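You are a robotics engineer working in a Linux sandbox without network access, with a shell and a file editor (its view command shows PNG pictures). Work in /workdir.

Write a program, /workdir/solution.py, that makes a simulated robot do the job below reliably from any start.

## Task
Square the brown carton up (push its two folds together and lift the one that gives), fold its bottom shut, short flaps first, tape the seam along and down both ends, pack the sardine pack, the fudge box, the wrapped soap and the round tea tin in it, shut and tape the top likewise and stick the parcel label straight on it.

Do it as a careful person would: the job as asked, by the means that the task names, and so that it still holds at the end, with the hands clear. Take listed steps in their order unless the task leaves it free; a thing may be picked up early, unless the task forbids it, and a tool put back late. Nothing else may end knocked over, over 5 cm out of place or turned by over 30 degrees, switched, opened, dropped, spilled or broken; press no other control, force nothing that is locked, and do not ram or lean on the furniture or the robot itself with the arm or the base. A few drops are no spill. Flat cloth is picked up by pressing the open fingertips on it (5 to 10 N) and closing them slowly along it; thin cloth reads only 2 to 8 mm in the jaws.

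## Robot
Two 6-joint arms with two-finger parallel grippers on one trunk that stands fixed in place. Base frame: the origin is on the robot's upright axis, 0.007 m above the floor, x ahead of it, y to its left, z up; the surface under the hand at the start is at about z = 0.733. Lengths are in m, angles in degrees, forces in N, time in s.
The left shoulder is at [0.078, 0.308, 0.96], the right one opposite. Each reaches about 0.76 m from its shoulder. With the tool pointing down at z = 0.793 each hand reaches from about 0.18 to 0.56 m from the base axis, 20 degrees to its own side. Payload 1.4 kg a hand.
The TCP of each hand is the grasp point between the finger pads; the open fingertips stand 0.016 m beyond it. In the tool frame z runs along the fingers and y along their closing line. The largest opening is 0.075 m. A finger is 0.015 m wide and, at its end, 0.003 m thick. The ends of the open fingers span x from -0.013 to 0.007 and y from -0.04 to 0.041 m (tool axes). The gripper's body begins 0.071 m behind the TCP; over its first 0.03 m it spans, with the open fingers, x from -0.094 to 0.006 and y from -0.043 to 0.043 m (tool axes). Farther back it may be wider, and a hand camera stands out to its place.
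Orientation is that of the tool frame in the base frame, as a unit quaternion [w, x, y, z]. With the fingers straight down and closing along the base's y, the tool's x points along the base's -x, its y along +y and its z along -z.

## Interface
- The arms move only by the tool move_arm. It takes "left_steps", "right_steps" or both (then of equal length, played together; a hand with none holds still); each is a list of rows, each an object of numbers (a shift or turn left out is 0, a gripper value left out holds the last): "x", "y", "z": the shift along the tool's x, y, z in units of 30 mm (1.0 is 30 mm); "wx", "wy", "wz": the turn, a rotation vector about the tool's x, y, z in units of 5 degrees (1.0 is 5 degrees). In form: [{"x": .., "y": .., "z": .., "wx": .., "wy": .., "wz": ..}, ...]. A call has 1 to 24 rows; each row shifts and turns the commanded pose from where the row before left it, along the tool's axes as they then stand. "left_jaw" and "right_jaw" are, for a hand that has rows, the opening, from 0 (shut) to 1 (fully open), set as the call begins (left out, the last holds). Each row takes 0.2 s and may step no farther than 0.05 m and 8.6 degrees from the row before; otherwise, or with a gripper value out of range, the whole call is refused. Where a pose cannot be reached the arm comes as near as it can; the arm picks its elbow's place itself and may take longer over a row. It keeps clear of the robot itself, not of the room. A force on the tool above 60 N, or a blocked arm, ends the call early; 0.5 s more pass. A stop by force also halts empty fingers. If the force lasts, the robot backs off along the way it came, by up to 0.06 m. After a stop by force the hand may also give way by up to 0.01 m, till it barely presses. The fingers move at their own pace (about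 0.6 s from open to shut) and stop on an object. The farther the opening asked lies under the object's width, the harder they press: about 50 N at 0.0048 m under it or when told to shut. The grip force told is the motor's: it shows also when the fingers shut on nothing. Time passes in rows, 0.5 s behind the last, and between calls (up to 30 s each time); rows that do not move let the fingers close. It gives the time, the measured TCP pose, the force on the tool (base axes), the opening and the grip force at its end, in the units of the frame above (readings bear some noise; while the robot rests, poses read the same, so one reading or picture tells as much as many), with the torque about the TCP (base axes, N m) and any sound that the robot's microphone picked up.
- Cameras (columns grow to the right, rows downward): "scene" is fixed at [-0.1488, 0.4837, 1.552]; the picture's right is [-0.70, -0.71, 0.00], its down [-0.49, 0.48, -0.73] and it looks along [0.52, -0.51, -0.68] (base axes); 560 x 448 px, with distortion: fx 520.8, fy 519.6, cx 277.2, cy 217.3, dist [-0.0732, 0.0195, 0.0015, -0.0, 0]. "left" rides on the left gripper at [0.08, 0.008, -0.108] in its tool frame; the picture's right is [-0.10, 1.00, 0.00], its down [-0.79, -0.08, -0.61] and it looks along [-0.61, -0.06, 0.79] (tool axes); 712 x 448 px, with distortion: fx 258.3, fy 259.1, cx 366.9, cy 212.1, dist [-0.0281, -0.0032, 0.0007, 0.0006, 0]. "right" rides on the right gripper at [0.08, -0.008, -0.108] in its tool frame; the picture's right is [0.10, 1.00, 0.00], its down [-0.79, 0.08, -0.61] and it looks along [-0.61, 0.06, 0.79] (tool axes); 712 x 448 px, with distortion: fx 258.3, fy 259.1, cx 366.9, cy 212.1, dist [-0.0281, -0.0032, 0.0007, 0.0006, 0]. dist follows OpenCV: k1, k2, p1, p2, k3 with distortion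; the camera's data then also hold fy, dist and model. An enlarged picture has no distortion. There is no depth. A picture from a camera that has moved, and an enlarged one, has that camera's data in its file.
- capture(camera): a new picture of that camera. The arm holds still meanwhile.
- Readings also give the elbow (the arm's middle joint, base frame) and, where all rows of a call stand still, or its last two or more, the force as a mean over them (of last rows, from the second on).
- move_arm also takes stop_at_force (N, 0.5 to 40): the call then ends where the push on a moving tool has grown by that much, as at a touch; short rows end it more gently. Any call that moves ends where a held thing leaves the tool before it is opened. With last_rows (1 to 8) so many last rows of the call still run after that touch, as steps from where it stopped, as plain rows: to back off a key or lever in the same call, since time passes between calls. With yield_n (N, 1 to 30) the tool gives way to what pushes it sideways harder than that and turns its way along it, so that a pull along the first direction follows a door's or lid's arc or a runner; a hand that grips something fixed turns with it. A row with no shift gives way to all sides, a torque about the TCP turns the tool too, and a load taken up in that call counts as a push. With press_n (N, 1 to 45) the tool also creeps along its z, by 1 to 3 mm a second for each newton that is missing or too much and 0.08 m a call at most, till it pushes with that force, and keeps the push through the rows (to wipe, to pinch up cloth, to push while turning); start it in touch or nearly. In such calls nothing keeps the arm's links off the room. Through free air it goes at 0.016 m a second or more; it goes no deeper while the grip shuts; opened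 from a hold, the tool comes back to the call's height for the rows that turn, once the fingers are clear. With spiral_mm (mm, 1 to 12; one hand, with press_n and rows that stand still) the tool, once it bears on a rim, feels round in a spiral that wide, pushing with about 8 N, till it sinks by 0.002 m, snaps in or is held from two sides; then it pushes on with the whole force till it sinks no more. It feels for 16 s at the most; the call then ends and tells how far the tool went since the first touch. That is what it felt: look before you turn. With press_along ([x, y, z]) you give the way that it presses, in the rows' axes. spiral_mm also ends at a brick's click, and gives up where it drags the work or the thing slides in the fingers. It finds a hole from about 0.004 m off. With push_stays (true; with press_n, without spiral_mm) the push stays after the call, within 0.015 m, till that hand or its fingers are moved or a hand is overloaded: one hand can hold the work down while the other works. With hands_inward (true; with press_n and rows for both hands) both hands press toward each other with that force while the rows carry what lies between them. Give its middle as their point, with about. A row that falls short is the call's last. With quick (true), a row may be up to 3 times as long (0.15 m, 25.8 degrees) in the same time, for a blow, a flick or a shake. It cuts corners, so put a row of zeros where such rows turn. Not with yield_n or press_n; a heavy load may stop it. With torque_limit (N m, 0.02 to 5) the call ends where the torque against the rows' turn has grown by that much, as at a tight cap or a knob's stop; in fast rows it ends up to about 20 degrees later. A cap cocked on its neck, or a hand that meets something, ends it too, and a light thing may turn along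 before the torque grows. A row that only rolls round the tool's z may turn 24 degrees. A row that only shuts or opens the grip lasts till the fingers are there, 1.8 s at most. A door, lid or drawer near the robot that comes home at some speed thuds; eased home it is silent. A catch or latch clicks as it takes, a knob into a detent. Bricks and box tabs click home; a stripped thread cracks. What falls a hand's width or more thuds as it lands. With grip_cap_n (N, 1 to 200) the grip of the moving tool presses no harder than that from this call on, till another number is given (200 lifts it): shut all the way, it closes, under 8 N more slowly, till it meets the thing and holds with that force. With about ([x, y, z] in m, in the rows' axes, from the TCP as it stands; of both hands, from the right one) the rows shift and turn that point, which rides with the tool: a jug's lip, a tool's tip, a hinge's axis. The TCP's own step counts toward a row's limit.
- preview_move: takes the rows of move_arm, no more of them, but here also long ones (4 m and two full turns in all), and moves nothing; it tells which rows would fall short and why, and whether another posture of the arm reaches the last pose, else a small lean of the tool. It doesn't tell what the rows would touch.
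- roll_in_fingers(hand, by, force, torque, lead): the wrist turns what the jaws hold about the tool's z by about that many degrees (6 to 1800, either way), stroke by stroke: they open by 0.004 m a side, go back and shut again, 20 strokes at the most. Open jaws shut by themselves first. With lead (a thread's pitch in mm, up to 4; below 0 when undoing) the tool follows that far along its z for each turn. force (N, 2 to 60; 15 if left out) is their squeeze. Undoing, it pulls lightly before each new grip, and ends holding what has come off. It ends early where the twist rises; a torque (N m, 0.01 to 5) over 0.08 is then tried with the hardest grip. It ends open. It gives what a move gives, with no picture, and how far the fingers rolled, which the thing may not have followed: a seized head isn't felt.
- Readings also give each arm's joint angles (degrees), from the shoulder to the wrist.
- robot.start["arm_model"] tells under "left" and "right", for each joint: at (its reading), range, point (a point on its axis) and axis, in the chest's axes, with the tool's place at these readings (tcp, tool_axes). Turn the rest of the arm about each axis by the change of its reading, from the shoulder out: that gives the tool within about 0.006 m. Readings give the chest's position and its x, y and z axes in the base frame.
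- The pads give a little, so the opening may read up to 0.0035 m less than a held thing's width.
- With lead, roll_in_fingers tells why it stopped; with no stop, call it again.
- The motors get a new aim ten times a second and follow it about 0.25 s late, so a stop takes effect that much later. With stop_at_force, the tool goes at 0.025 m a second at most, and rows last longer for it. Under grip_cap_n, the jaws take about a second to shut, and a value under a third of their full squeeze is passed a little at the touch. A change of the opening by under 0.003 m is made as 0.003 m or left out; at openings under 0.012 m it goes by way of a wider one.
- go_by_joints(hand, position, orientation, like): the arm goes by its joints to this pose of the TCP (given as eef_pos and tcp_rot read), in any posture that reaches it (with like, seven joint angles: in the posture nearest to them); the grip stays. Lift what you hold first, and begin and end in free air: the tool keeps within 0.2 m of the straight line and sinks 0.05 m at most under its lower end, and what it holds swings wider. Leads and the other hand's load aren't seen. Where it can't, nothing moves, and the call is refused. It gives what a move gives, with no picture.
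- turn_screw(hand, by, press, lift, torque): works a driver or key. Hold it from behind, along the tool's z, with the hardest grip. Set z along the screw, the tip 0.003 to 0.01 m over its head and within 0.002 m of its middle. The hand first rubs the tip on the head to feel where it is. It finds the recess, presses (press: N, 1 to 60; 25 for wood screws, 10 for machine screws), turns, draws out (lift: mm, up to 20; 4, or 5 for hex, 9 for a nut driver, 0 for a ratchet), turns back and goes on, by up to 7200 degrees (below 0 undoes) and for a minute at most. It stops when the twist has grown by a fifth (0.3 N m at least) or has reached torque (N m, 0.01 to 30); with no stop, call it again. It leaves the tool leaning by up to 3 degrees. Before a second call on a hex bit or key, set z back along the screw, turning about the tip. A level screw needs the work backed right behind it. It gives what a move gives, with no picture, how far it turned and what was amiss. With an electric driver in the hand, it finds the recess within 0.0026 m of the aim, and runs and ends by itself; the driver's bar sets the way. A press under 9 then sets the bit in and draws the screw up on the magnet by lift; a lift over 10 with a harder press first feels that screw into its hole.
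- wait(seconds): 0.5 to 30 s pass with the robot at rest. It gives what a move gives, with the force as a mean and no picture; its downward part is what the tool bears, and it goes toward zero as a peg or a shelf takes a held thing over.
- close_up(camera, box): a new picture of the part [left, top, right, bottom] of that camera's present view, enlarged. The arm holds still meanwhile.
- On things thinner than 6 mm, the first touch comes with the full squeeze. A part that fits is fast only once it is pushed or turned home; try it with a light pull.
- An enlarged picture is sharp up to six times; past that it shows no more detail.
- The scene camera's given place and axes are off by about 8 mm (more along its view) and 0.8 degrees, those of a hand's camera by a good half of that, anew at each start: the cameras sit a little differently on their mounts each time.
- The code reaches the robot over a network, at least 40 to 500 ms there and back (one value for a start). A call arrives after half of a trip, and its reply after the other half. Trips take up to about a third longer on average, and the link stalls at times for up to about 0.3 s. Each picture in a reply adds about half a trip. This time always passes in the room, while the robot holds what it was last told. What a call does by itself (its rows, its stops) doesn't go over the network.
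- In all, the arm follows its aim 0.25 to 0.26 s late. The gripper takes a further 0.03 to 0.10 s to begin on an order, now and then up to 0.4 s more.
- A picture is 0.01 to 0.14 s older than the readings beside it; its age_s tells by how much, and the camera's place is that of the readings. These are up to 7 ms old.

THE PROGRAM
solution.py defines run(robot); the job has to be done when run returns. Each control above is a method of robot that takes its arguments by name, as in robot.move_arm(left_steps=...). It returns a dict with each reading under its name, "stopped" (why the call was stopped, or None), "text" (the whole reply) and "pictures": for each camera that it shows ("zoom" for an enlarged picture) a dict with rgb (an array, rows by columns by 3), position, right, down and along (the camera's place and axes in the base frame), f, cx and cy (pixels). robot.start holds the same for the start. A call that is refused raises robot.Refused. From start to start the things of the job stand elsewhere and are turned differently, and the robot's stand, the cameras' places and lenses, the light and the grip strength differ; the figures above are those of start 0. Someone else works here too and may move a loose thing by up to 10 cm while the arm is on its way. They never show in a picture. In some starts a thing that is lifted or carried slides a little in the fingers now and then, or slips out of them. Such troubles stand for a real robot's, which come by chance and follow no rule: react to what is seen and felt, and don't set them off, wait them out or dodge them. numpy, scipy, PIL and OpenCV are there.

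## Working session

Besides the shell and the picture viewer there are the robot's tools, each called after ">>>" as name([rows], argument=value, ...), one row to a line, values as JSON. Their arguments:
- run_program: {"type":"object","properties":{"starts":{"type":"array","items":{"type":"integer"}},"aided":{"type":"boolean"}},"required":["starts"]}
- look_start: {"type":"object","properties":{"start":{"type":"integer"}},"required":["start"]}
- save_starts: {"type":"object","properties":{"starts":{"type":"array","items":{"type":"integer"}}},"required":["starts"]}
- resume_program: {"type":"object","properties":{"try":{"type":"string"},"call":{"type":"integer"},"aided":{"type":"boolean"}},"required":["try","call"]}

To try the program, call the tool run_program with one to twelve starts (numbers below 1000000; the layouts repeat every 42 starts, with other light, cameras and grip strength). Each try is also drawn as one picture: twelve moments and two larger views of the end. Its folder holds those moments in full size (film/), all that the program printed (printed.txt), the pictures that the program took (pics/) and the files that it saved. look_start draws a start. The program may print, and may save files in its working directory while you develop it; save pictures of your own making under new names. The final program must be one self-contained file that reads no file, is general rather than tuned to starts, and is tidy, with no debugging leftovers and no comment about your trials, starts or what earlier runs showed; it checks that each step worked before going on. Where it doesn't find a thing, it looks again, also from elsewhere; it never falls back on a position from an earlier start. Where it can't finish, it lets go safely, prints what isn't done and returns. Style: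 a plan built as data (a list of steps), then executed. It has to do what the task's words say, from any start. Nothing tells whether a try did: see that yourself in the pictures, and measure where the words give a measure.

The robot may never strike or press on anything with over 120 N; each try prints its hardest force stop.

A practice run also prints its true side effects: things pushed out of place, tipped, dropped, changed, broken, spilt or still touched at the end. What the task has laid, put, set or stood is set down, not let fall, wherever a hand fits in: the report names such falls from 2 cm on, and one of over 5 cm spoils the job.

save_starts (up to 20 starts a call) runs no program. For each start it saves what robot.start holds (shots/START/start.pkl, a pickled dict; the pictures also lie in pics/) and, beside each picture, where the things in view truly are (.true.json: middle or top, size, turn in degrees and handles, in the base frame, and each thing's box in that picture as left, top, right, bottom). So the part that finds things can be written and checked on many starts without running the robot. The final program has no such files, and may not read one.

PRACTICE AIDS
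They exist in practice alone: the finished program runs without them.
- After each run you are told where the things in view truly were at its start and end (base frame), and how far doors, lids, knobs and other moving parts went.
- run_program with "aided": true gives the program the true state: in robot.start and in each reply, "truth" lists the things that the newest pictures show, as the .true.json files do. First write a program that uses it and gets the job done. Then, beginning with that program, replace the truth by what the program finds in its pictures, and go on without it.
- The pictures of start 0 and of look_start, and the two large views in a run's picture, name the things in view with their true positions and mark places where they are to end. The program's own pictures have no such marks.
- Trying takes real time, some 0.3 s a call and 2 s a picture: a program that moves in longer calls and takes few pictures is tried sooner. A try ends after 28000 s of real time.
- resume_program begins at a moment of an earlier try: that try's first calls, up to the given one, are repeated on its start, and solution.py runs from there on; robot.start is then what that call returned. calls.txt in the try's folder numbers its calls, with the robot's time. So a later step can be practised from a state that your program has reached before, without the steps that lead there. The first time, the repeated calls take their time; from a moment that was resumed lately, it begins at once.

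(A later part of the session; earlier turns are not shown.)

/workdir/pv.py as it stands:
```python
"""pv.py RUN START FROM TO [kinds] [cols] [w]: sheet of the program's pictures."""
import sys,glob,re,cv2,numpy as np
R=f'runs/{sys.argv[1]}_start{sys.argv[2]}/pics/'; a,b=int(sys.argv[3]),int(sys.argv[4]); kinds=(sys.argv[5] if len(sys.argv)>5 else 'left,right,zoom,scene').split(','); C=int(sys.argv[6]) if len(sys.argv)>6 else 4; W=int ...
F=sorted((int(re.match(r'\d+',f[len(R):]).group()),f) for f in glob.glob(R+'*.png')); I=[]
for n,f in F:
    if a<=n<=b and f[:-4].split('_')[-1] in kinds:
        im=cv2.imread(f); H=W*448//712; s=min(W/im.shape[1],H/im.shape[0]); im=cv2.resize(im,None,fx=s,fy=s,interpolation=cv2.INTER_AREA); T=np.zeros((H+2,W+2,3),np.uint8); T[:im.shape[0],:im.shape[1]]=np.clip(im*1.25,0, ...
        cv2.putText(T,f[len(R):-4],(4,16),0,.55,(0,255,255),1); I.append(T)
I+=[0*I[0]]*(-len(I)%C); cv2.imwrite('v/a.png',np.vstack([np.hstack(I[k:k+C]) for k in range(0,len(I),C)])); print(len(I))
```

```bash
cd /workdir; cat p/packer.py p/mover.py
```

```text
from taper import *

# ---------------------------------------------------------------- packing

# How high the floor inside the carton lies. Where the goods go, in their order: how far towards an end, and how far away from the robot.
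FLOOR, BERTHS = 0.0075, ((0.057, 0.044), (0.057, 0.046), (0.052, -0.016), (0.022, -0.016))

# The tint that the card gives to the light in there.
LIGHT_INSIDE = np.float32([0.08, 0.13])


class Packer(Taper):
    """Lays the goods side by side in the carton."""

    def watch_packed(self, free=SIDES):
        """Look at the carton. What is packed has gone with it."""
        carton = self.watch(free=free)
        self.things.update({name: thing._replace(pose=carton.pose @ thing.pose) for name, thing in self.packed.items()})
        return carton

    def look_inside(self, name):
        """Look down into the carton: note where the packed goods lie by now, and the named one if it shows there."""
        floor = ground(self.carton.pose, self.table + FLOOR)
        poses = viewpoints("right", floor[:3, 3], (0.36, 0.4), (80, 88))
        self.go("right", self.choose("right", [Stage(poses, OPEN, self.solids(), other=self.joints("left"))], stay=0.3).poses[0], OPEN)
        views, area = self.look(["right"]), np.repeat(floor[:2, 3], 2) + [-0.12, 0.12, -0.12, 0.12]
        views[0].tones[..., :2] -= LIGHT_INSIDE
        for good in {*self.packed, name}:
            ways = [way._replace(form=self.things[good].form) for way in stances(good, self.table + FLOOR)]
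            seen = search(good, views, ways, area, shape("carton", self.carton), lift=0.003, form=[0.02])
            peek("seen", self, good, views, seen)  #D
            if seen.score > SEEN and (np.abs(apply(inv(floor), seen.thing.pose[:3, 3])[:2]) < [LENGTH / 2, WIDTH / 2]).all():
                self.note_packed(good, seen.thing)

    def note_packed(self, name, thing):
        self.things[name], self.packed[name] = thing, thing._replace(pose=inv(self.carton.pose) @ thing.pose)

    def packing(self, name, half):
        """The errand of laying a good with these half sizes at the next berth, or else where there is room, or else on another good."""
        along, across = BERTHS[len(self.packed)]
        floor = ground(self.carton.pose, self.table + FLOOR) @ turn(Z, 180 * (self.carton.pose[0, 1] < 0))
        others = moved(inv(floor), [shape(other, self.things[other])[0] for other in self.packed])
        spots = grid(np.linspace(-0.063, 0.063, 19), (-0.023, -0.017, -0.011, 0.01, 0.028, 0.039, 0.045), [0])
        spots = np.vstack([spots] + [other.pose[:3, 3] * [1, 1, 2] for other in others])
        costs = np.minimum(((np.abs(spots[:, 0]) - along) / 0.016) ** 2 + ((spots[:, 1] - across) / 0.007) ** 2, 2.5) + 2 * (spots[:, 2] > 0)
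        rim = corners([Solid(pose(0.01 * Z), half * [1, 1, 0], None, GOODS[name][2])])
        reach = spots[:, None] + np.vstack([rim, rim * [0.5, 1, 1] * (half[0] > 0.03), rim * [1, 0, 1], grid([0], (-1, 0, 1), [1]) * [0, half[1] + 0.004, 0.01]])
        for other in others:
            costs += (spots[:, 2] == 0) * 4 * np.maximum(0, 1 - distance(reach, other).min(1) / 0.007) ** 2
        lean = 8 + 270 * spots[:, 1]
        goals = floor @ pose(spots + np.outer(half[2] + half[1] * np.radians(lean), Z), rot(X, lean))[costs < costs.min() + 2]
        fence = [Solid(plate.pose @ pose(0.03 * Y), plate.half + 0.03 * Y) for hinge, plate in carton_plates(self.carton).items() if "bottom" not in hinge]
        fence += [other._replace(half=other.half - 0.011) for other in moved(floor, others)]
        return Errand(name, *grips_on(half), np.r_[goals, goals @ turn(Z, 180)], np.tile(costs[costs < costs.min() + 2] - costs.min(), 2), HEIGHT + FLAP + 0.025, fence)

    def bring_near(self, name):
        """Set a good where the right hand can take it. If other goods fill that part of the table, one of them is moved first."""
        thing = self.things[name]
        offers = [(costs[0] + 6 * (other != name), spots[0], other) for other in GOODS if other not in self.packed
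                  for spots, costs in [self.free_spots(name, thing, (), 5, other)]]
        spot, other = cheapest(offers)[1:]
        log("   offers", [(o[2], o[0]) for o in offers])  #D
        if other != name:
            self.shift_aside(other, [Solid(spot, level_frames(name, thing)[1])])
        self.shift_aside(name, handy=5)

    def pack(self, attempt, name):
        """Lay a good in the carton. One that is out of the right hand's reach is first brought nearer."""
        self.watch_packed()
        self.spread(WALLS, "top", 10 if attempt else 16)
        if attempt:
            self.look_inside(name)
        if name in self.packed:
            return self.forget_packed()
        self.review()
        if attempt:
            self.things[name] = self.hunt(name)
        for most in (FAIR, FAIR + 1, np.inf):
            errand = self.packing(name, level_frames(name, self.things[name])[1])
            cost = self.pick_plan("right", errand)[0]
            log("   pack", name, cost)  #D
            if cost <= most:
                break
            self.bring_near(name)
        self.take(errand, ["right"])
        half = level_frames(name, self.load["right"].thing._replace(pose=self.load["right"].grip @ self.load["right"].thing.pose))[1]
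        for _ in range(3):
            carton, choice = self.carton, self.put_plan("right", self.packing(name, half))
            self.make_way(choice)
            self.come_to([choice], [None])
            self.check_held("right")
            if gap(self.watch_packed(free=()).pose, carton.pose)[0] < 0.01:
                break
        self.put("right", self.packing(name, half))
        self.note_packed(name, self.things[name])
        self.look_inside(name)
        self.forget_packed()

    def forget_packed(self):
        self.things = {name: thing for name, thing in self.things.items() if name not in self.packed}
from handler import *

# ---------------------------------------------------------------- picking and placing the goods

SQUEEZE = {"sardine pack": 9.2, "fudge box": 8.4, "wrapped soap": 11, "tea tin": 13, "tape gun": 200}

# Where the jaws take the gun's handle, in the gun's frame.
GUN_HOLD = pose([-0.186, 0.031, 0])

# A thing to be moved: the grips that will do and the level frames where it may end, each with their costs;
# the height to come down from; and the solids that hem the hand in there, which has to be put up with.
Errand = namedtuple("Errand", "name grips prefer goals costs rise fence", defaults=(None, None, 0.06, []))


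def level_frames(name, thing):
    """Frames where a thing is held, with z up and y along a way in which the jaws may close on it; and its half sizes in them."""
    if name == "tape gun":
        return (thing.pose @ GUN_HOLD)[None], np.array([0.06, 0.011, 0.029])
    solid = shape(name, thing)[0]
    up = int(np.abs(solid.pose[2, :3]).argmax())
    across, along = sorted(set(range(3)) - {up}, key=lambda k: solid.half[k])
    yaws = np.arange(0, 360, 20) if solid.sides > 4 and up == 2 else heading(solid.pose[:3, along]) + np.array([0, 180])
    return pose(solid.pose[:3, 3], rot(Z, yaws)), solid.half[[along, across, up]]


def grips_on(half):
    """Tool poses in the level frame of a thing with these half sizes, and what each costs."""
    tilt, off = grid(range(-48, 49, 6), (0, -0.25, 0.25) if half[0] > 0.03 else [0]).T
    turns = rot(Y, 180 + tilt)
    height = np.maximum(half[2] - 0.022, 0.005 - half[2] + 0.008 * np.abs(turns[:, 2]).sum(1))
    return tip_at(np.outer(off * half[0], X) + np.outer(height, Z) + 0.008 * turns[:, :, 2], turns), (tilt / 45) ** 2 + np.abs(off)


class Mover(Handler):
    """Moves the goods from place to place."""

    def close_look(self, side, name):
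        """Find a thing afresh in a hand's camera and the scene's. Gives whether it lies about where it was."""
        thing = self.things[name]
        views = self.look((side, "scene"), corners(shape(name, thing)).mean(0) + 0.15 * grid((-1, 1), (-1, 1), [0]))
        seen = self.find_near(name, views)
        peek("seen", self, name, views, seen)  #D
        if seen.score < SEEN:
            self.things[name] = self.hunt(name)
            return False
        slip = offset(views[0].eye, seen.fit.eyes[0])
        near = apply(views[0].eye @ inv(nudge(0.6 * slip)) @ inv(views[0].eye), seen.thing.pose[:3, 3])
        self.things[name] = seen.thing._replace(pose=pose(np.r_[near[:2], seen.thing.pose[2, 3]], seen.thing.pose[:3, :3]))
        return astray(name, thing, seen.thing) < 0.012

    def pick_plan(self, side, errand):
        """The best way for a hand to take a thing so that it can also put it at one of the goals, if there are any.

        The hand may lean to the side, but not for a frail thing, which would be wedged and crushed."""
        name, grips, prefer = errand[:3]
        frames, half = level_frames(name, self.things[name])
        if errand.goals is not None:
            pairs = (errand.goals @ grips[:, None]).reshape(-1, 4, 4)
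            placing = self.rate(side, self.put_stages(errand, pairs, 2 * half[1]), np.add.outer(prefer, errand.costs).ravel(), 0, 3)
            prefer = np.minimum(placing.reshape(len(grips), -1).min(1), 99) - bool(errand.fence) * min(placing.min(), DOABLE)
        lean, twist = grid((0, -9, 9) if SQUEEZE[name] > 10 else [0], (0, -8, 8) if name == "tape gun" else [0]).T
        leans = pose(np.outer(0.0006 * np.abs(lean), Z), rot(Z, twist) @ rot(X, lean))
        poses = ((frames @ leans[:, None]).reshape(-1, 4, 4) @ grips[:, None]).reshape(-1, 4, 4)
        prefer = np.add.outer(prefer, np.repeat(np.abs(lean) / 6 + np.abs(twist) / 10, len(frames))).ravel()
        opening = min(OPEN, 2 * half[1] + 0.024)
        choice = self.choose(side, [Stage(pose(0.045 * Z) @ poses @ pose(-0.025 * Z), opening, self.solids()), Stage(poses, opening, self.solids(name))], prefer)
        return choice.cost, choice, grips[choice.index // (len(leans) * len(frames))], frames[choice.index % len(frames)], opening

    def put_stages(self, errand, poses, width):
        return [Stage(pose(up * Z) @ poses, width + 0.008, errand.fence or self.solids(errand.name)) for up in (errand.rise, errand.rise / 2, 0)]

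    def push_free(self, name):
        """Push a good that the jaws cannot get round to where there is more room. Gives whether that could be done."""
        solids, ways = shape(name, self.things[name]), rot(Z, np.arange(0, 360, 20)) @ X

        def plan(n):
            line = [*solids[0].pose[:2, 3], self.table + 0.013] - np.outer(np.arange(0, 0.09, 0.002), ways[n])
            behind = tip_at(line[(distance(line, solids[0]) > 0.014).argmax()], ANY_TURN)
            stages = [Stage(pose(0.02 * Z) @ behind @ pose(-0.03 * Z), 0, self.solids()), Stage(behind, 0, self.solids()),
                      Stage(pose(0.064 * ways[n]) @ behind, 0, self.solids(name))]
            choice = cheapest(self.choose(side, stages, 1 + ANY_TURN[:, 2, 2]) for side in SIDES)
            return choice.cost, choice

        choice = cheapest_of(self.crowding(pose(0.05 * ways), solids, self.solids(name), 0.055, 0.03), plan, 8)[1]
        log("   push", name, why(choice), mm(choice.poses[2][:3, 3] - choice.poses[1][:3, 3]))  #D
        if choice.cost > 1.5 * FAIR:
            return False
        self.make_way(choice)
        self.come_to([choice])
        self.creep({choice.side: choice.poses[1]}, 0.004, 2, 4, speed=0.04)
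        self.move({choice.side: choice.poses[2]}, GENTLY)
        self.move({choice.side: self.drawn_back(choice.side, choice.poses[2], 0.07)}, 0.06)
        self.close_look(choice.side, name)
        return True

    def seize(self, side, name, goal, width, squeeze, leeway=1.0):
        """Lower the open jaws round a thing, and close them on it."""
        self.creep({side: pose(0.034 * (Z - goal[2, 1] * goal[:3, 1])) @ goal}, 0.002, 2, speed=0.08)
        self.creep({side: goal}, 0.003, 3, 4, speed=0.035)
        if np.linalg.norm(self.lag(side) / [0.016, 0.016, 0.008 if name in GOODS else 0.012]) > leeway:
            log("   lag", mm(self.lag(side)), self.effort(side).round(), mm(self.point(side) - self.table * Z))  #D
            raise Failed(f"the fingers met something on their way to the {name}")
        if abs(self.grip(side, 0, squeeze) - width) > 0.011:
            raise Failed(f"the jaws missed the {name}")
        log("   gripped", name, mm(self.opening(side)), mm(width), self.reply[side + "_gripper_force"])  #D

    def take(self, errand, sides=SIDES):
        """Pick a thing up with the hand that is best for the errand. Gives that hand."""
        name = errand.name
        for left in range(5)[::-1]:
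            cost, choice, grip, frame, opening = cheapest(self.pick_plan(side, errand) for side in sides)
            log("   pick", name, why(choice))  #D
            if cost > 1.5 * FAIR and sides == SIDES and left > 2 and self.push_free(name):
                continue
            side = choice.side
            self.make_way(choice)
            self.come_to([choice], [opening])
            if self.close_look(side, name):
                break
        else:
            raise Failed(f"the {name} does not stay where it was seen")
        frames, half = level_frames(name, self.things[name])
        found = frames[gap(frames, frame)[1].argmin()]
        goal = found @ inv(frame) @ choice.poses[1]
        self.seize(side, name, goal, 2 * half[1], SQUEEZE[name])
        self.hold(side, name, self.things[name]._replace(pose=inv(found @ grip) @ self.things[name].pose), grip)
        self.move({side: self.drawn_back(side, goal, 0.07)}, 0.06)
        log("   lifted", mm(self.opening(side)), self.reply[side + "_gripper_force"])  #D
        self.check_held(side)
        if name in GOODS and gap(self.load[side].grip, grip)[0] > 0.014:
            self.put(side, Errand(*errand[:3], found[None], np.zeros(1), 0.04))
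            raise Failed(f"the {name} slid in the jaws")
        return side

    def put_plan(self, side, errand):
        """The best way to set down what the hand holds. A good may come down a little askew, since it swivels between the pads."""
        tilts = np.array([0, -7, 7] if errand.name in GOODS else [0])
        poses = (errand.goals @ turn(Y, tilts)[:, None]).reshape(-1, 4, 4) @ self.load[side].grip
        return self.choose(side, self.put_stages(errand, poses, self.opening(side)), np.add.outer(np.abs(tilts) / 3, errand.costs).ravel())

    def put(self, side, errand):
        """Set what the hand holds down at the best of the errand's goals. If it lands early on the open table time and again, it is let go there."""
        choice, width = self.put_plan(side, errand), self.opening(side)
        log("   put", errand.name, why(choice), mm(errand.goals[choice.index % len(errand.goals)][:3, 3]), choice.index // len(errand.goals))  #D
        self.make_way(choice)
        self.come_to([choice], [None])
        for up in (*np.linspace(errand.rise, 0.016, int(errand.rise / 0.035) + 1)[1:], 0):
            if up:
                self.creep({side: pose(up * Z) @ choice.poses[2]}, 0.003, 2, 4, {side: Z}, speed=0.06)
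            else:
                self.move({side: choice.poses[2]}, GENTLY, push={side: -2.5 * Z})
            log("     down", mm(up), mm(self.lag(side)), self.effort(side).round())  #D
            short = -self.lag(side)[2] - 0.0015 * self.load[side].weight + 0.003 * (self.effort(side)[2] < -4.5 and up > 0)
            if short > 0.008 and up < 0.02 and not errand.fence and len(self.mishaps) > 2:
                break
            if short > (0.008 if up else 0.015) or self.opening(side) < 0.012:
                self.move({side: choice.poses[0]}, 0.08)
                raise Failed(f"the {errand.name} did not get down to its place")
        self.release(side, width + 0.011)
        self.move({side: pose(0.004 * Z) @ self.hand(side) @ pose(-0.024 * Z)}, 0.04, rest=2)
        self.creep({side: choice.poses[1::-1]}, 0.012, 3, 6, speed=0.08, grip_cap_n=200)

    def free_spots(self, name, thing, keep_off=(), handy=1.0, but=None):
        """Level frames for a thing on the table, the best first, and what each costs for lack of room and for being unhandy for the right arm."""
        half = level_frames(name, thing)[1]
        x, y, yaw = grid(np.arange(0.2, 0.6, 0.025), np.arange(-0.6, 0.45, 0.025), range(0, 180, 45)).T
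        spots = pose(np.c_[x, y, np.full(len(x), self.table + half[2])], rot(Z, yaw))
        reach = {side: np.linalg.norm((np.r_[spots, [thing.pose]][:, :3, 3] - SHOULDER[side])[:, :2], axis=1) for side in SIDES}
        own, other = ((np.maximum(0, np.abs(reach[side] - 0.34) - 0.1) / 0.03) ** 2 for side in (SIDES if thing.pose[1, 3] > -0.1 else SIDES[::-1]))
        cost = self.crowding(spots, [Solid(pose(), half)], self.solids(name, but) + list(keep_off), 0.055, 0.002) + 2 * np.hypot(x - thing.pose[0, 3], y - thing.pose[1, 3])
        cost += (handy * np.clip((reach["right"] - 0.42) / 0.04, 0, 1.5) ** 2 + np.minimum(own, other + other[-1] + 5))[:-1] + (np.maximum(0, 0.28 - x) / 0.03) ** 2
        best = np.argsort(cost)[:200]
        spots = np.array([spots[best], spots[best] @ turn(Z, 180)])
        taking = self.rate("right", [Stage(spots @ pose((0.025 - half[2]) * Z, rot(Y, 162)), OPEN, self.solids(name, but, *["carton"] * lying(self.carton)))], stay=0)
        cost = cost[best] + handy * np.minimum(taking.reshape(2, -1).min(0) / FAIR, 1)
        best = np.argsort(cost)[:30]
        return np.concatenate(spots[:, best]), np.tile(cost[best], 2)

    def setting_down(self, name, thing, keep_off=(), handy=1.0):
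        """The errand of setting a good on a free spot."""
        spots, costs = self.free_spots(name, thing, keep_off, handy)
        return Errand(name, *grips_on(level_frames(name, thing)[1]), spots, costs - costs[0])

    def shift_aside(self, name, keep_off=(), handy=1.0):
        errand = self.setting_down(name, self.things[name], keep_off, handy)
        if keep_off and gap(errand.goals[0], self.things[name].pose)[0] < 0.012:
            return
        side = self.take(errand)
        self.put(side, errand)
        self.close_look(side, name)
        self.step_back()

    def make_room(self, zone, *keep_off):
        """Move the goods that reach into a solid out of it."""
        for name in GOODS:
            balls = balls_round(shape(name, self.things[name]), pose())
            if (distance(balls[:, :3], zone) < balls[:, 3]).any():
                self.shift_aside(name, [solid._replace(half=np.subtract(solid.half, 0.02)) for solid in (zone, *keep_off)])
```

```bash
cd /workdir; python3 pv.py 138 417 766 808 left,zoom 4 420; cp v/a.png v/b417.png; python3 pv.py 138 413 884 963 left,right,zoom 6 320; cp v/a.png v/f413.png; python3 pv.py 138 421 725 952 scene,zoom 6 320; cp v/a.png v/f421.png
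```

```text
12
42
42
```

View /workdir/v/b417.png

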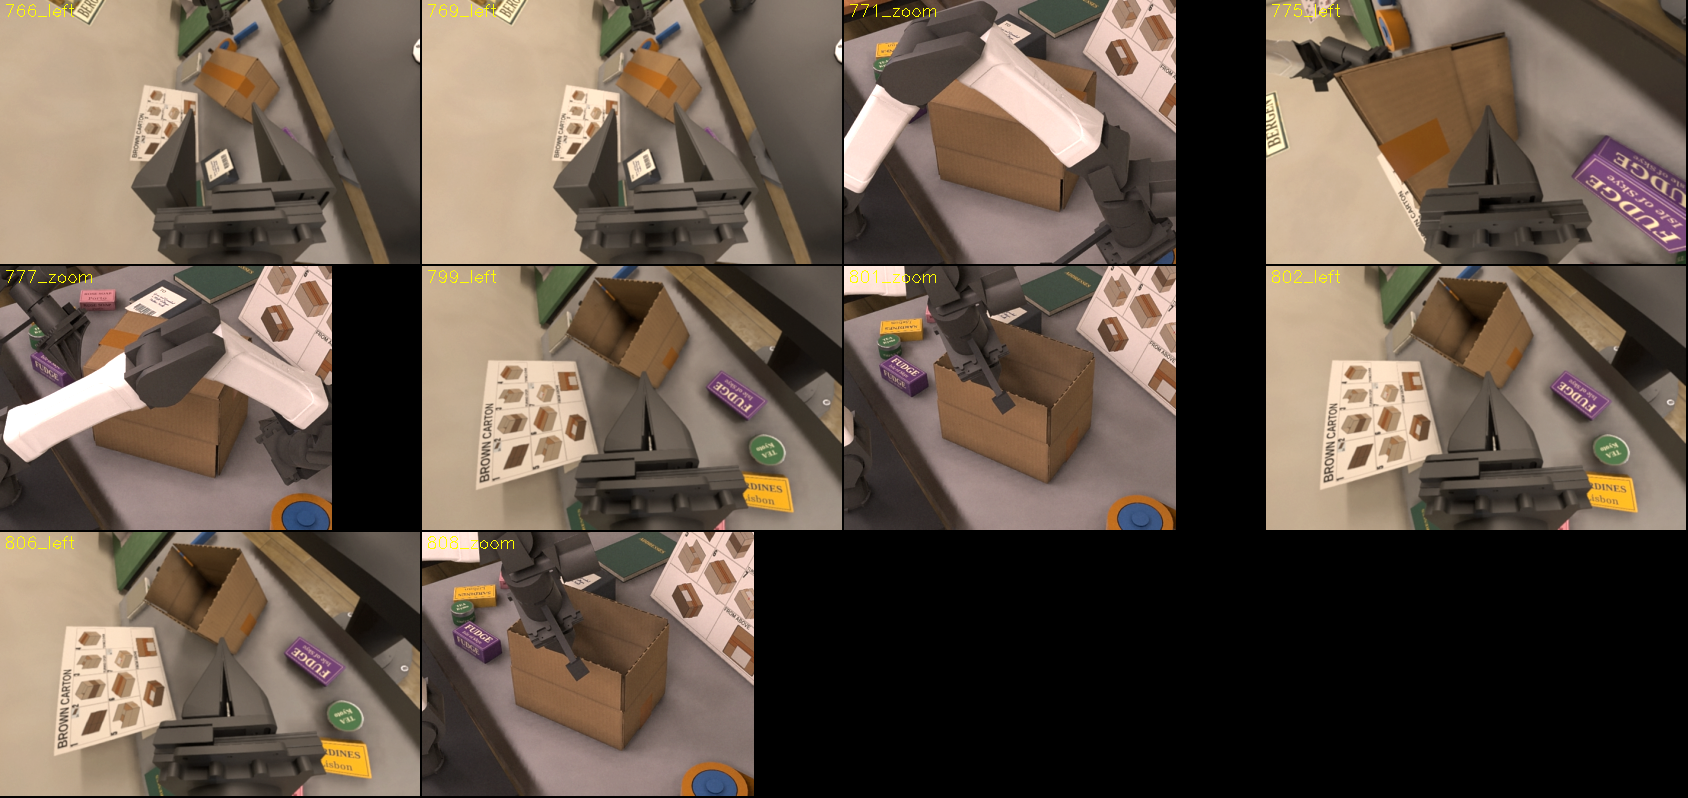

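View /workdir/v/f413.png

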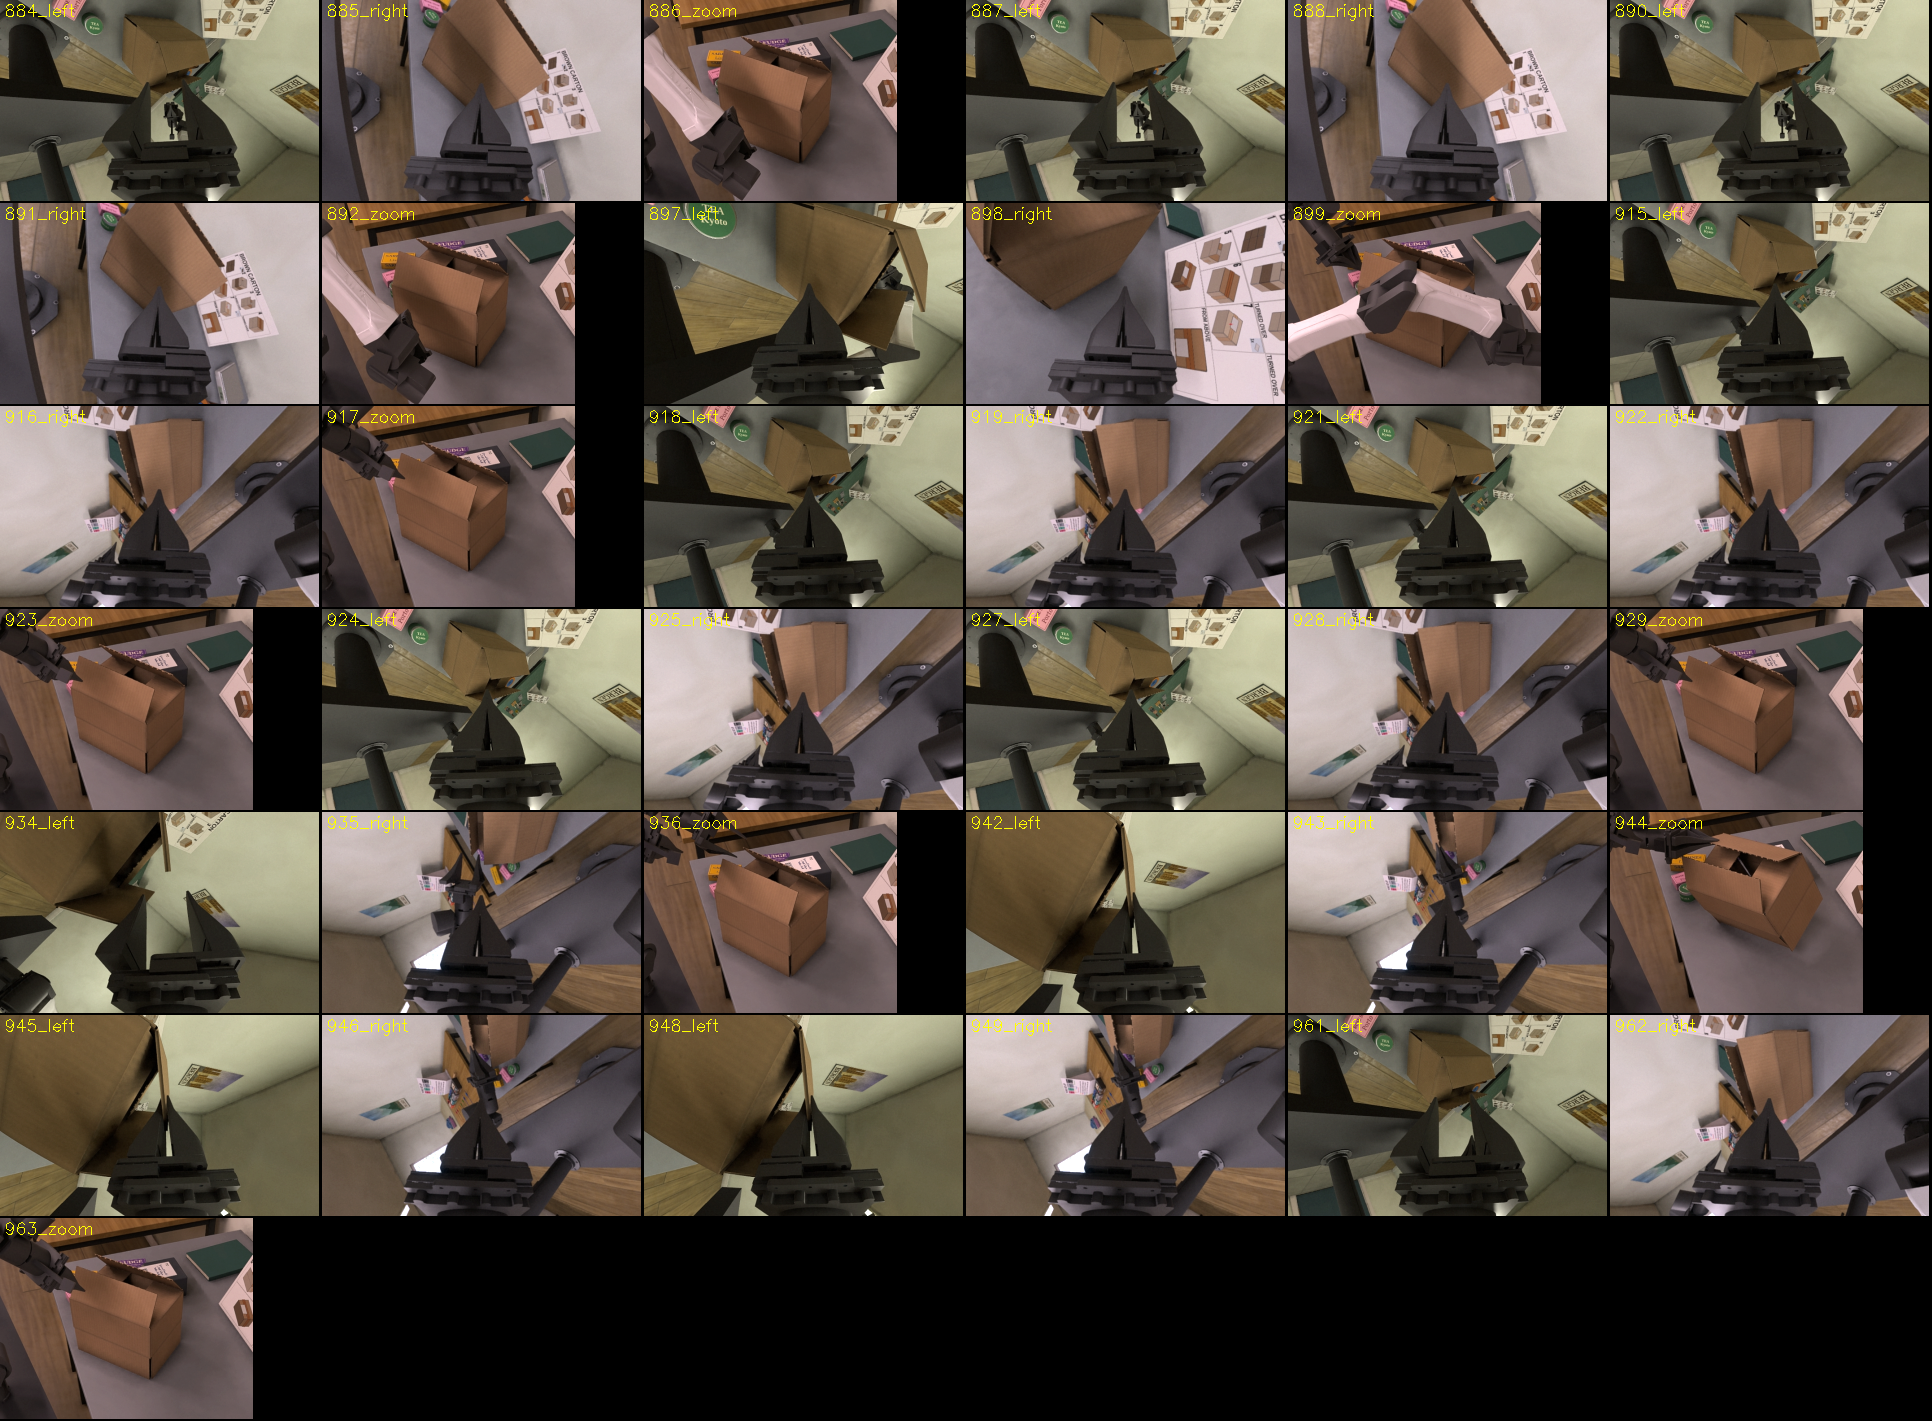

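View /workdir/v/f421.png

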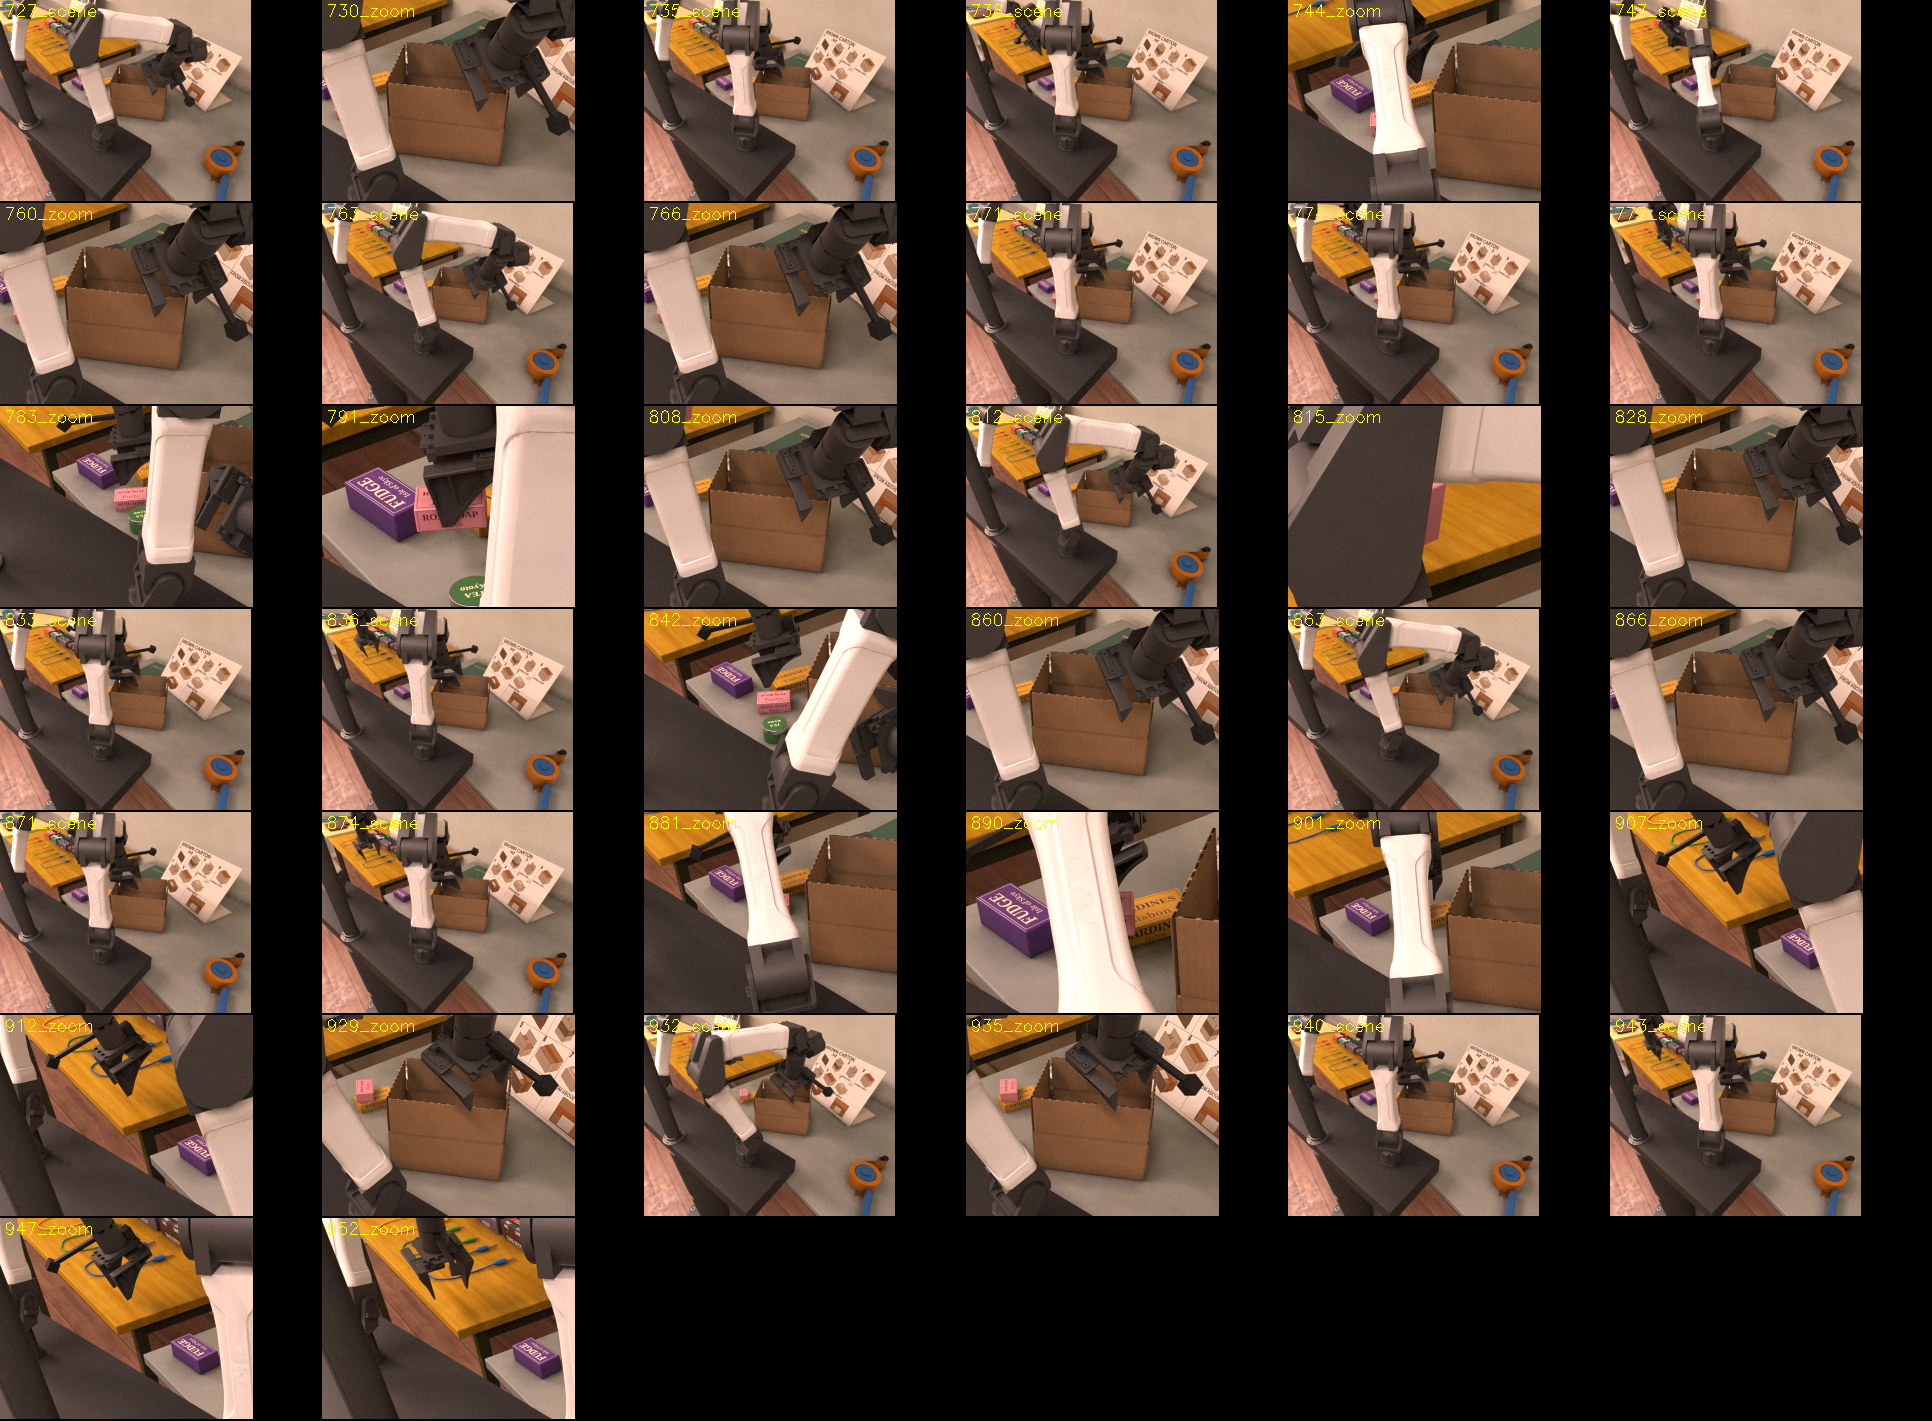

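```bash
cd /workdir; cat p/survey.py; sed -n 1,131p p/job.py
```

```text
from planner import *

# ---------------------------------------------------------------- finding the things

BENCH = (-0.1, 0.95, -1.0, 0.65)
SEEN, SURE = 0.3, 0.45


class Surveyor(Planner):
    """Finds the things, and uses the flat carton to true up the arms and the cameras."""

    def __init__(self, robot):
        super().__init__(robot)
        self.home, self.free = {}, None

    def blockers(self, *but):
        """All that may hide something from a camera, besides the arms."""
        held = [moved(self.hand(side), shape(load.name, load.thing)) for side, load in self.load.items() if load.name not in (None, *but)]
        return sum(held, TRUNK[:1] + self.solids(*but))

    def look(self, cameras=CAMERAS, around=None):
        return [self.view(self.shoot(camera, around)) for camera in cameras]

    def calibration_poses(self, side, middle, count):
        """Postures that see the flat carton and between them tell most about the arm's trim."""
        poses = viewpoints(side, middle, (0.3, 0.38, 0.46), (40, 52, 64, 78))
        Q, margin = self.arms[side].inverse(poses)
        Q = Q[(margin > 10) & (np.abs(Q[:, 4]) < 1.2) & (poses[:, 2, 3] > self.table + 0.16) & (poses[:, 0, 3] > 0.15)]
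        Q = Q[self.cramp(side, Q, Stage(None, OPEN, self.solids(), other=self.joints(OTHER[side])), 0.05).max(-1) == 0]
        Q = Q[::len(Q) // 150 + 1]
        effects = np.array([trim_effect(Shot(side, None, {side: q}, None), self.trim) / np.repeat([0.002, 0.006], 3)[:, None] for q in Q])
        known, chosen = np.diag(TRIM_SPREAD ** -2), []
        for _ in range(count if len(Q) else 0):
            options = known + np.swapaxes(effects, 1, 2) @ effects
            n = np.argmax(np.linalg.slogdet(options)[1])
            known, effects[n] = options[n], 0
            chosen.append(Q[n])
        return chosen

    def solve_trim(self, shots):
        """Set the trim, the flat carton's pose and the table's height so that the shots agree. Gives the share that do."""
        carton, first_table = self.things["carton"], self.table
        for spans in ((45, 20, 12, 6, 4), (12, 6, 4)):
            solids, measures = shape("carton", carton), []
            for shot in shots:
                view = self.view(shot)
                view.doubt = np.linalg.cholesky(view.doubt @ view.doubt.T + np.diag(np.repeat([0.008, 0.02], 3) ** 2))
                result = fit([view], lambda _: solids, [0], [1], self.blockers("carton"), spans=spans)
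                peek("fit", "carton", [view], result.eyes, solids, result.match) if len(spans) == 3 else None  #D
                if result.match > 0.55 and result.count > 50:
                    firmness = result.grasp[0] + np.linalg.inv(view.doubt @ view.doubt.T)
                    measures.append((shot, inv(carton.pose) @ result.eyes[0], np.linalg.inv(firmness) + np.diag(np.repeat([0.001, 0.003], 3) ** 2)))
            if len(measures) < len(shots) / 2:
                return 0.0
            scales = [np.linalg.inv(np.linalg.cholesky(doubt)) for _, _, doubt in measures]

            def placed(v):
                return pose(carton.pose[:3, 3] + v[-4:-1], rot(Z, v[-1]) @ carton.pose[:3, :3])

            def misses(v):
                rows = np.array([S @ offset(trimmed_eye(shot, v), placed(v) @ eye) for S, (shot, eye, _) in zip(scales, measures)])
                return np.r_[v[:-4] / TRIM_SPREAD, (rows / (1 + (rows ** 2).sum(1, keepdims=True) / 12) ** 0.35).ravel()]

            solution = least_squares(misses, np.r_[self.trim, np.zeros(4)], x_scale=np.r_[TRIM_SPREAD, 0.01, 0.01, 0.01, 1], ftol=1e-3)
            self.set_trim(solution.x[:-4], np.linalg.inv(solution.jac[:, :-4].T @ solution.jac[:, :-4]))
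            self.table += solution.x[-2]
            self.things["carton"] = carton = carton._replace(pose=placed(solution.x))
        self.things["leaflet"] = Thing(pose((self.table - first_table) * Z) @ self.things["leaflet"].pose)
        log("trim", mm(self.trim), "table", mm(self.table), "chi", (solution.fun[len(TRIM_SPREAD):].reshape(-1, 6) ** 2).sum(1).round(), len(shots))  #D
        return ((solution.fun[len(TRIM_SPREAD):].reshape(-1, 6) ** 2).sum(1) < 12).sum() / len(shots)

    def overview(self, attempt):
        """Raise both hands, look over the bench, and give the three shots."""
        target = np.array([0.45, (-0.2, -0.35, -0.05)[attempt % 3], self.table])
        for side in SIDES:
            self.lookout(side, target, 0.55, 0.25 - 0.1 * (attempt % 2))
        shots = [self.shoot(camera) for camera in CAMERAS]
        for shot in shots:
            self.greys[shot.camera].append(View(shot.picture, pose(), None).grey)
        return shots

    def calibrate(self, attempt):
        self.set_trim(0 * TRIM_SPREAD, np.diag(TRIM_SPREAD ** 2))
        self.things, self.aim = {}, {side: self.joints(side) for side in SIDES}
        shots = self.overview(attempt)
        views = [self.view(shot) for shot in shots]
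        seen = search("carton", views, stances("carton", self.table), BENCH, self.blockers(), lift=0.008)
        peek("seen", self, "carton", views, seen)  #D
        level, B = stances("carton", self.table)[0], seen.thing.pose
        carton = level._replace(pose=pose(B[:3, 3], rot(Z, heading(B[:3, 0])) @ level.pose[:3, :3]))
        around = corners(shape("carton", carton))
        stand = search_leaflet(views, around[:, 2].min(), around.mean(0), self.blockers())
        peek("seen", self, "leaflet", views, stand)  #D
        if min(seen.score, stand.score) < SEEN:
            raise Failed("the flat carton or its leaflet is not in sight")
        self.table, self.things = around[:, 2].min(), {"carton": carton, "leaflet": stand.thing}
        shots.append(self.shoot("scene", around))
        for side in SIDES:
            rest = self.arms[side].forward(self.aim[side])
            left = self.calibration_poses(side, around.mean(0), 8)
            while left:
                q = left.pop(int(np.argmin(np.linalg.norm(left - self.aim[side], axis=1))))
                self.go(side, self.arms[side].forward(q))
                shots.append(self.shoot(side))
                self.greys[side].append(View(shots[-1].picture, pose(), None).grey)
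            self.go(side, rest)
        shots += [self.shoot("scene", around), self.shoot("left")]
        if self.solve_trim(shots) < 0.75:
            raise Failed("the pictures of the flat carton disagree")
        self.aim = {side: self.aim[side] + self.arms[side].offsets for side in SIDES}
        self.survey([self.view(shot) for shot in shots[:3] + shots[3::2]])

    def survey(self, views):
        """Find all the things, and take the part of the table that they span as the room to work in."""
        self.things["leaflet"] = refit("leaflet", views, self.things["leaflet"], self.blockers("leaflet")).thing
        for name in ("feeder", "tape gun", *GOODS):
            seen = search(name, views[:3] + views[4:-1], stances(name, self.table), BENCH, self.blockers(name))
            seen = refit(name, views, seen.thing, self.blockers(name), spans=(12, 6, 4))
            peek("seen", self, name, views, seen)  #D
            self.things[name] = seen.thing if seen.score > SURE else self.hunt(name, seen)
            for view in views:
                view.shares.clear()
        self.home = dict(self.things)
        feet = corners([solid for solid in self.solids() if solid.colour])
        self.free = cv2.convexHull(feet[feet[:, 2] < self.table + 0.02, :2].astype(np.float32))[:, 0].astype(float)

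    def hunt(self, name, best=None):
        """Look for a thing from one place after another, all over the bench, for a better sighting than the best so far."""
        best = best or Sighting(self.things[name], 0, None, None)
        places = [(0.42, 0.1), (0.45, -0.6), (0.42, -0.25), (0.42, 0.35), (0.15, -0.75), (0.7, -0.1)]
        for x, y in [best.thing.pose[:2, 3]] + sorted(places, key=lambda place: np.linalg.norm(place - best.thing.pose[:2, 3])):
            side = SIDES[int(y < 0)]
            self.lookout(side, np.array([x, y, self.table]), 0.4, -1)
            views = self.look((side, "scene"))
            for area in BENCH, np.repeat([x, y], 2) + [-0.25, 0.25, -0.25, 0.25]:
                seen = search(name, views, stances(name, self.table), area, self.blockers(name))
                peek("seen", self, name, views, seen)  #D
                best = max(best, seen, key=lambda s: s.score)
            if best.score > SURE:
                break
        if best.score < SEEN:
            raise Failed(f"the {name} is nowhere in sight")
        return best.thing
from labeller import *

# ---------------------------------------------------------------- the plan

# A step also counts as failed if things lie so oddly that a reckoning has no answer.
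MISHAPS = Failed, ArithmeticError, LookupError, TypeError, ValueError


class Job(Labeller):
    """Carries out the steps, and gets over mishaps."""

    def carefully(self, action, *arguments):
        """Do something that may fail without ending the job."""
        try:
            action(*arguments)
        except MISHAPS as failure:
            print(f"  And {failure}.")
            log("  AND" if isinstance(failure, Failed) else "CRASH", failure)  #D

    def set_down(self):
        """If the hands carry the carton, lower it onto the table."""
        carriers = [side for side in SIDES if self.load[side].weight and not self.load[side].name]
        if carriers:
            landed = resting(self.carton, self.table)
            down, self.things["carton"] = landed.pose @ inv(self.carton.pose), landed
            self.load.update({side: Load() for side in carriers})
            self.move({side: down @ self.hand(side) for side in carriers}, 0.04, push=self.push)

    def draw_back(self, side):
        """Let go of all but what the hand is meant to carry, and raise it a little."""
        load = self.load[side] = self.load[side]._replace(point=TIP)
        if load.name in SQUEEZE and self.opening(side) < 0.012:
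            fallen = stances(load.name, self.table)[0]._replace(form=load.thing.form)
            self.things[load.name] = fallen._replace(pose=ground(self.hand(side) @ load.thing.pose, 0) @ fallen.pose)
            self.load[side] = Load()
        self.ease(side)
        if not load.name and 0.001 < self.opening(side) < 0.07:
            self.grip(side, max(0.04, self.opening(side) + 0.015))
        self.move({side: self.drawn_back(side, self.hand(side), 0.05)}, 0.08)

    def recover(self):
        """After a mishap: free both hands, take them away, and see how the carton stands and where a fallen gun lies."""
        self.mishaps.append({side: self.arms[side].forward(self.aim[side]) for side in SIDES})
        self.carefully(self.wait, 2)
        fallen = self.load["right"].weight and self.load["right"].name in ("tape gun", None) and self.opening("right") < 0.012
        self.carefully(self.set_down)
        for side in sorted(SIDES, key=lambda side: not self.load[side].name):
            self.carefully(self.draw_back, side)
        if self.home:
            for side in SIDES + SIDES[:1]:
                self.carefully(self.step_back, side)
            self.carefully(self.find_carton)
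        if fallen:
            self.carefully(self.find_gun)

    def put_away(self, side):
        """Set down what the hand still holds."""
        load = self.load[side]
        if load.name == "tape gun":
            self.return_gun(0)
        elif load.name == "label":
            self.lay_label(0)
        elif load.name:
            self.check_held(side)
            load = self.load[side]
            good = load.thing._replace(pose=ground(self.hand(side), self.table) @ load.grip @ load.thing.pose)
            self.put(side, self.setting_down(load.name, good))
        self.step_back(side)

    def carry_out(self, plan):
        """Gives the steps that could not be done."""
        n, failures = 0, [0] * len(plan)
        n = peek("start") or 0  #D
        while n < len(plan) and failures[n] < plan[n].tries:
            step = plan[n]
            try:
                self.review()
                for side in SIDES:
                    if self.load[side].name in GOODS:
                        self.put_away(side)
                step.action(self, failures[n], *step.arguments)
                if failures[n]:
                    self.wariness, self.mishaps = 0.0, []
                n += 1
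                if peek("checkpoint", self, n, step.action.__name__): return []  #D
            except MISHAPS as failure:
                print(f"Could not {step.what}: {failure}.")
                if peek("failed", self, n, step.action.__name__, failure): return []  #D
                failures[n] += 1
                self.recover()
                n -= step.back * (failures[n] < step.tries)
        for side in SIDES if self.home else ():
            self.carefully(self.put_away, side)
        return plan[n:]


# A step is passed over if its result holds already. When it fails, the work goes on so many steps further back.
Step = namedtuple("Step", "what action arguments back tries", defaults=((), 0, 6))

PLAN = [
    Step("find the things", Job.calibrate),
    Step("lay the tape gun clear of the flat carton", Job.clear_fold),
    Step("lay the flat carton handy", Job.lay_handy),
    Step("see that the tape gun is still clear of it", Job.clear_fold, [True]),
    Step("open the carton and stand it up", Job.open_up, back=3, tries=9),
    Step("square the carton", Job.square, back=1),
    Step("crease the short bottom flaps", Job.crease_short, ["bottom"]),
    Step("set the carton handy for folding", Job.set_for_folding, ["bottom"], back=1),
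    Step("fold the short bottom flaps", Job.fold_short, ["bottom"], back=2),
    Step("fold the long bottom flaps", Job.fold_long, ["bottom"], back=2),
    Step("set the carton handy for taping", Job.set_for_taping, ["bottom"], back=1),
    Step("tape the bottom", Job.tape, ["bottom"], back=1),
    Step("put the tape gun down", Job.return_gun, [True]),
    Step("turn the carton over", Job.turn_over),
    *[Step(f"pack the {name}", Job.pack, [name]) for name in GOODS],
    Step("set the carton handy for folding", Job.set_for_folding, ["top"]),
    Step("crease the short top flaps", Job.crease_short, ["top"], back=1),
    Step("fold the short top flaps", Job.fold_short, ["top"], back=2),
    Step("fold the long top flaps", Job.fold_long, ["top"], back=3),
    Step("set the carton handy for taping", Job.set_for_taping, ["top"], back=1),
    Step("tape the top", Job.tape, ["top"], back=1),
    Step("put the tape gun back", Job.return_gun),
    Step("take the label", Job.take_label),
    Step("lay the label on the carton", Job.lay_label, back=1),
    Step("press the label down", Job.press_label),
]


def run(robot):
    left = Job(robot).carry_out(PLAN)
    print("Not done: " + "; ".join(step.what for step in left) + "." if left else "The parcel is packed, taped and labelled.")
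```

```bash
cd /workdir; python3 pv.py 138 413 440 720 zoom 8 250; cp v/a.png v/f413.png; ls runs/138_start421/pics/*.png | sed 's/.*\///; s/.png//' | sort -n | awk -F_ '$1>600 && $1<760' | tr '\n' ' '
```

```text
32
609_left 610_right 611_scene 612_left 613_right 614_zoom 625_right 626_zoom 627_left 628_right 629_scene 630_left 631_right 632_zoom 636_left 637_right 638_zoom 661_left 662_right 663_zoom 664_left 665_right 666_scene 667_left 668_right 669_zoom 670_left 671_right 672_scene 676_right 677_zoom 679_left 680_scene 684_right 685_zoom 687_left 688_scene 692_right 693_zoom 695_left 696_scene 700_right 701_zoom 703_left 704_scene 708_right 709_zoom 711_left 712_scene 722_left 723_right 724_zoom 725_left 726_right 727_scene 728_left 729_right 730_zoom 732_right 733_left 734_right 735_scene 737_left 738_scene 743_right 744_zoom 746_left 747_scene 758_left 759_right 
```

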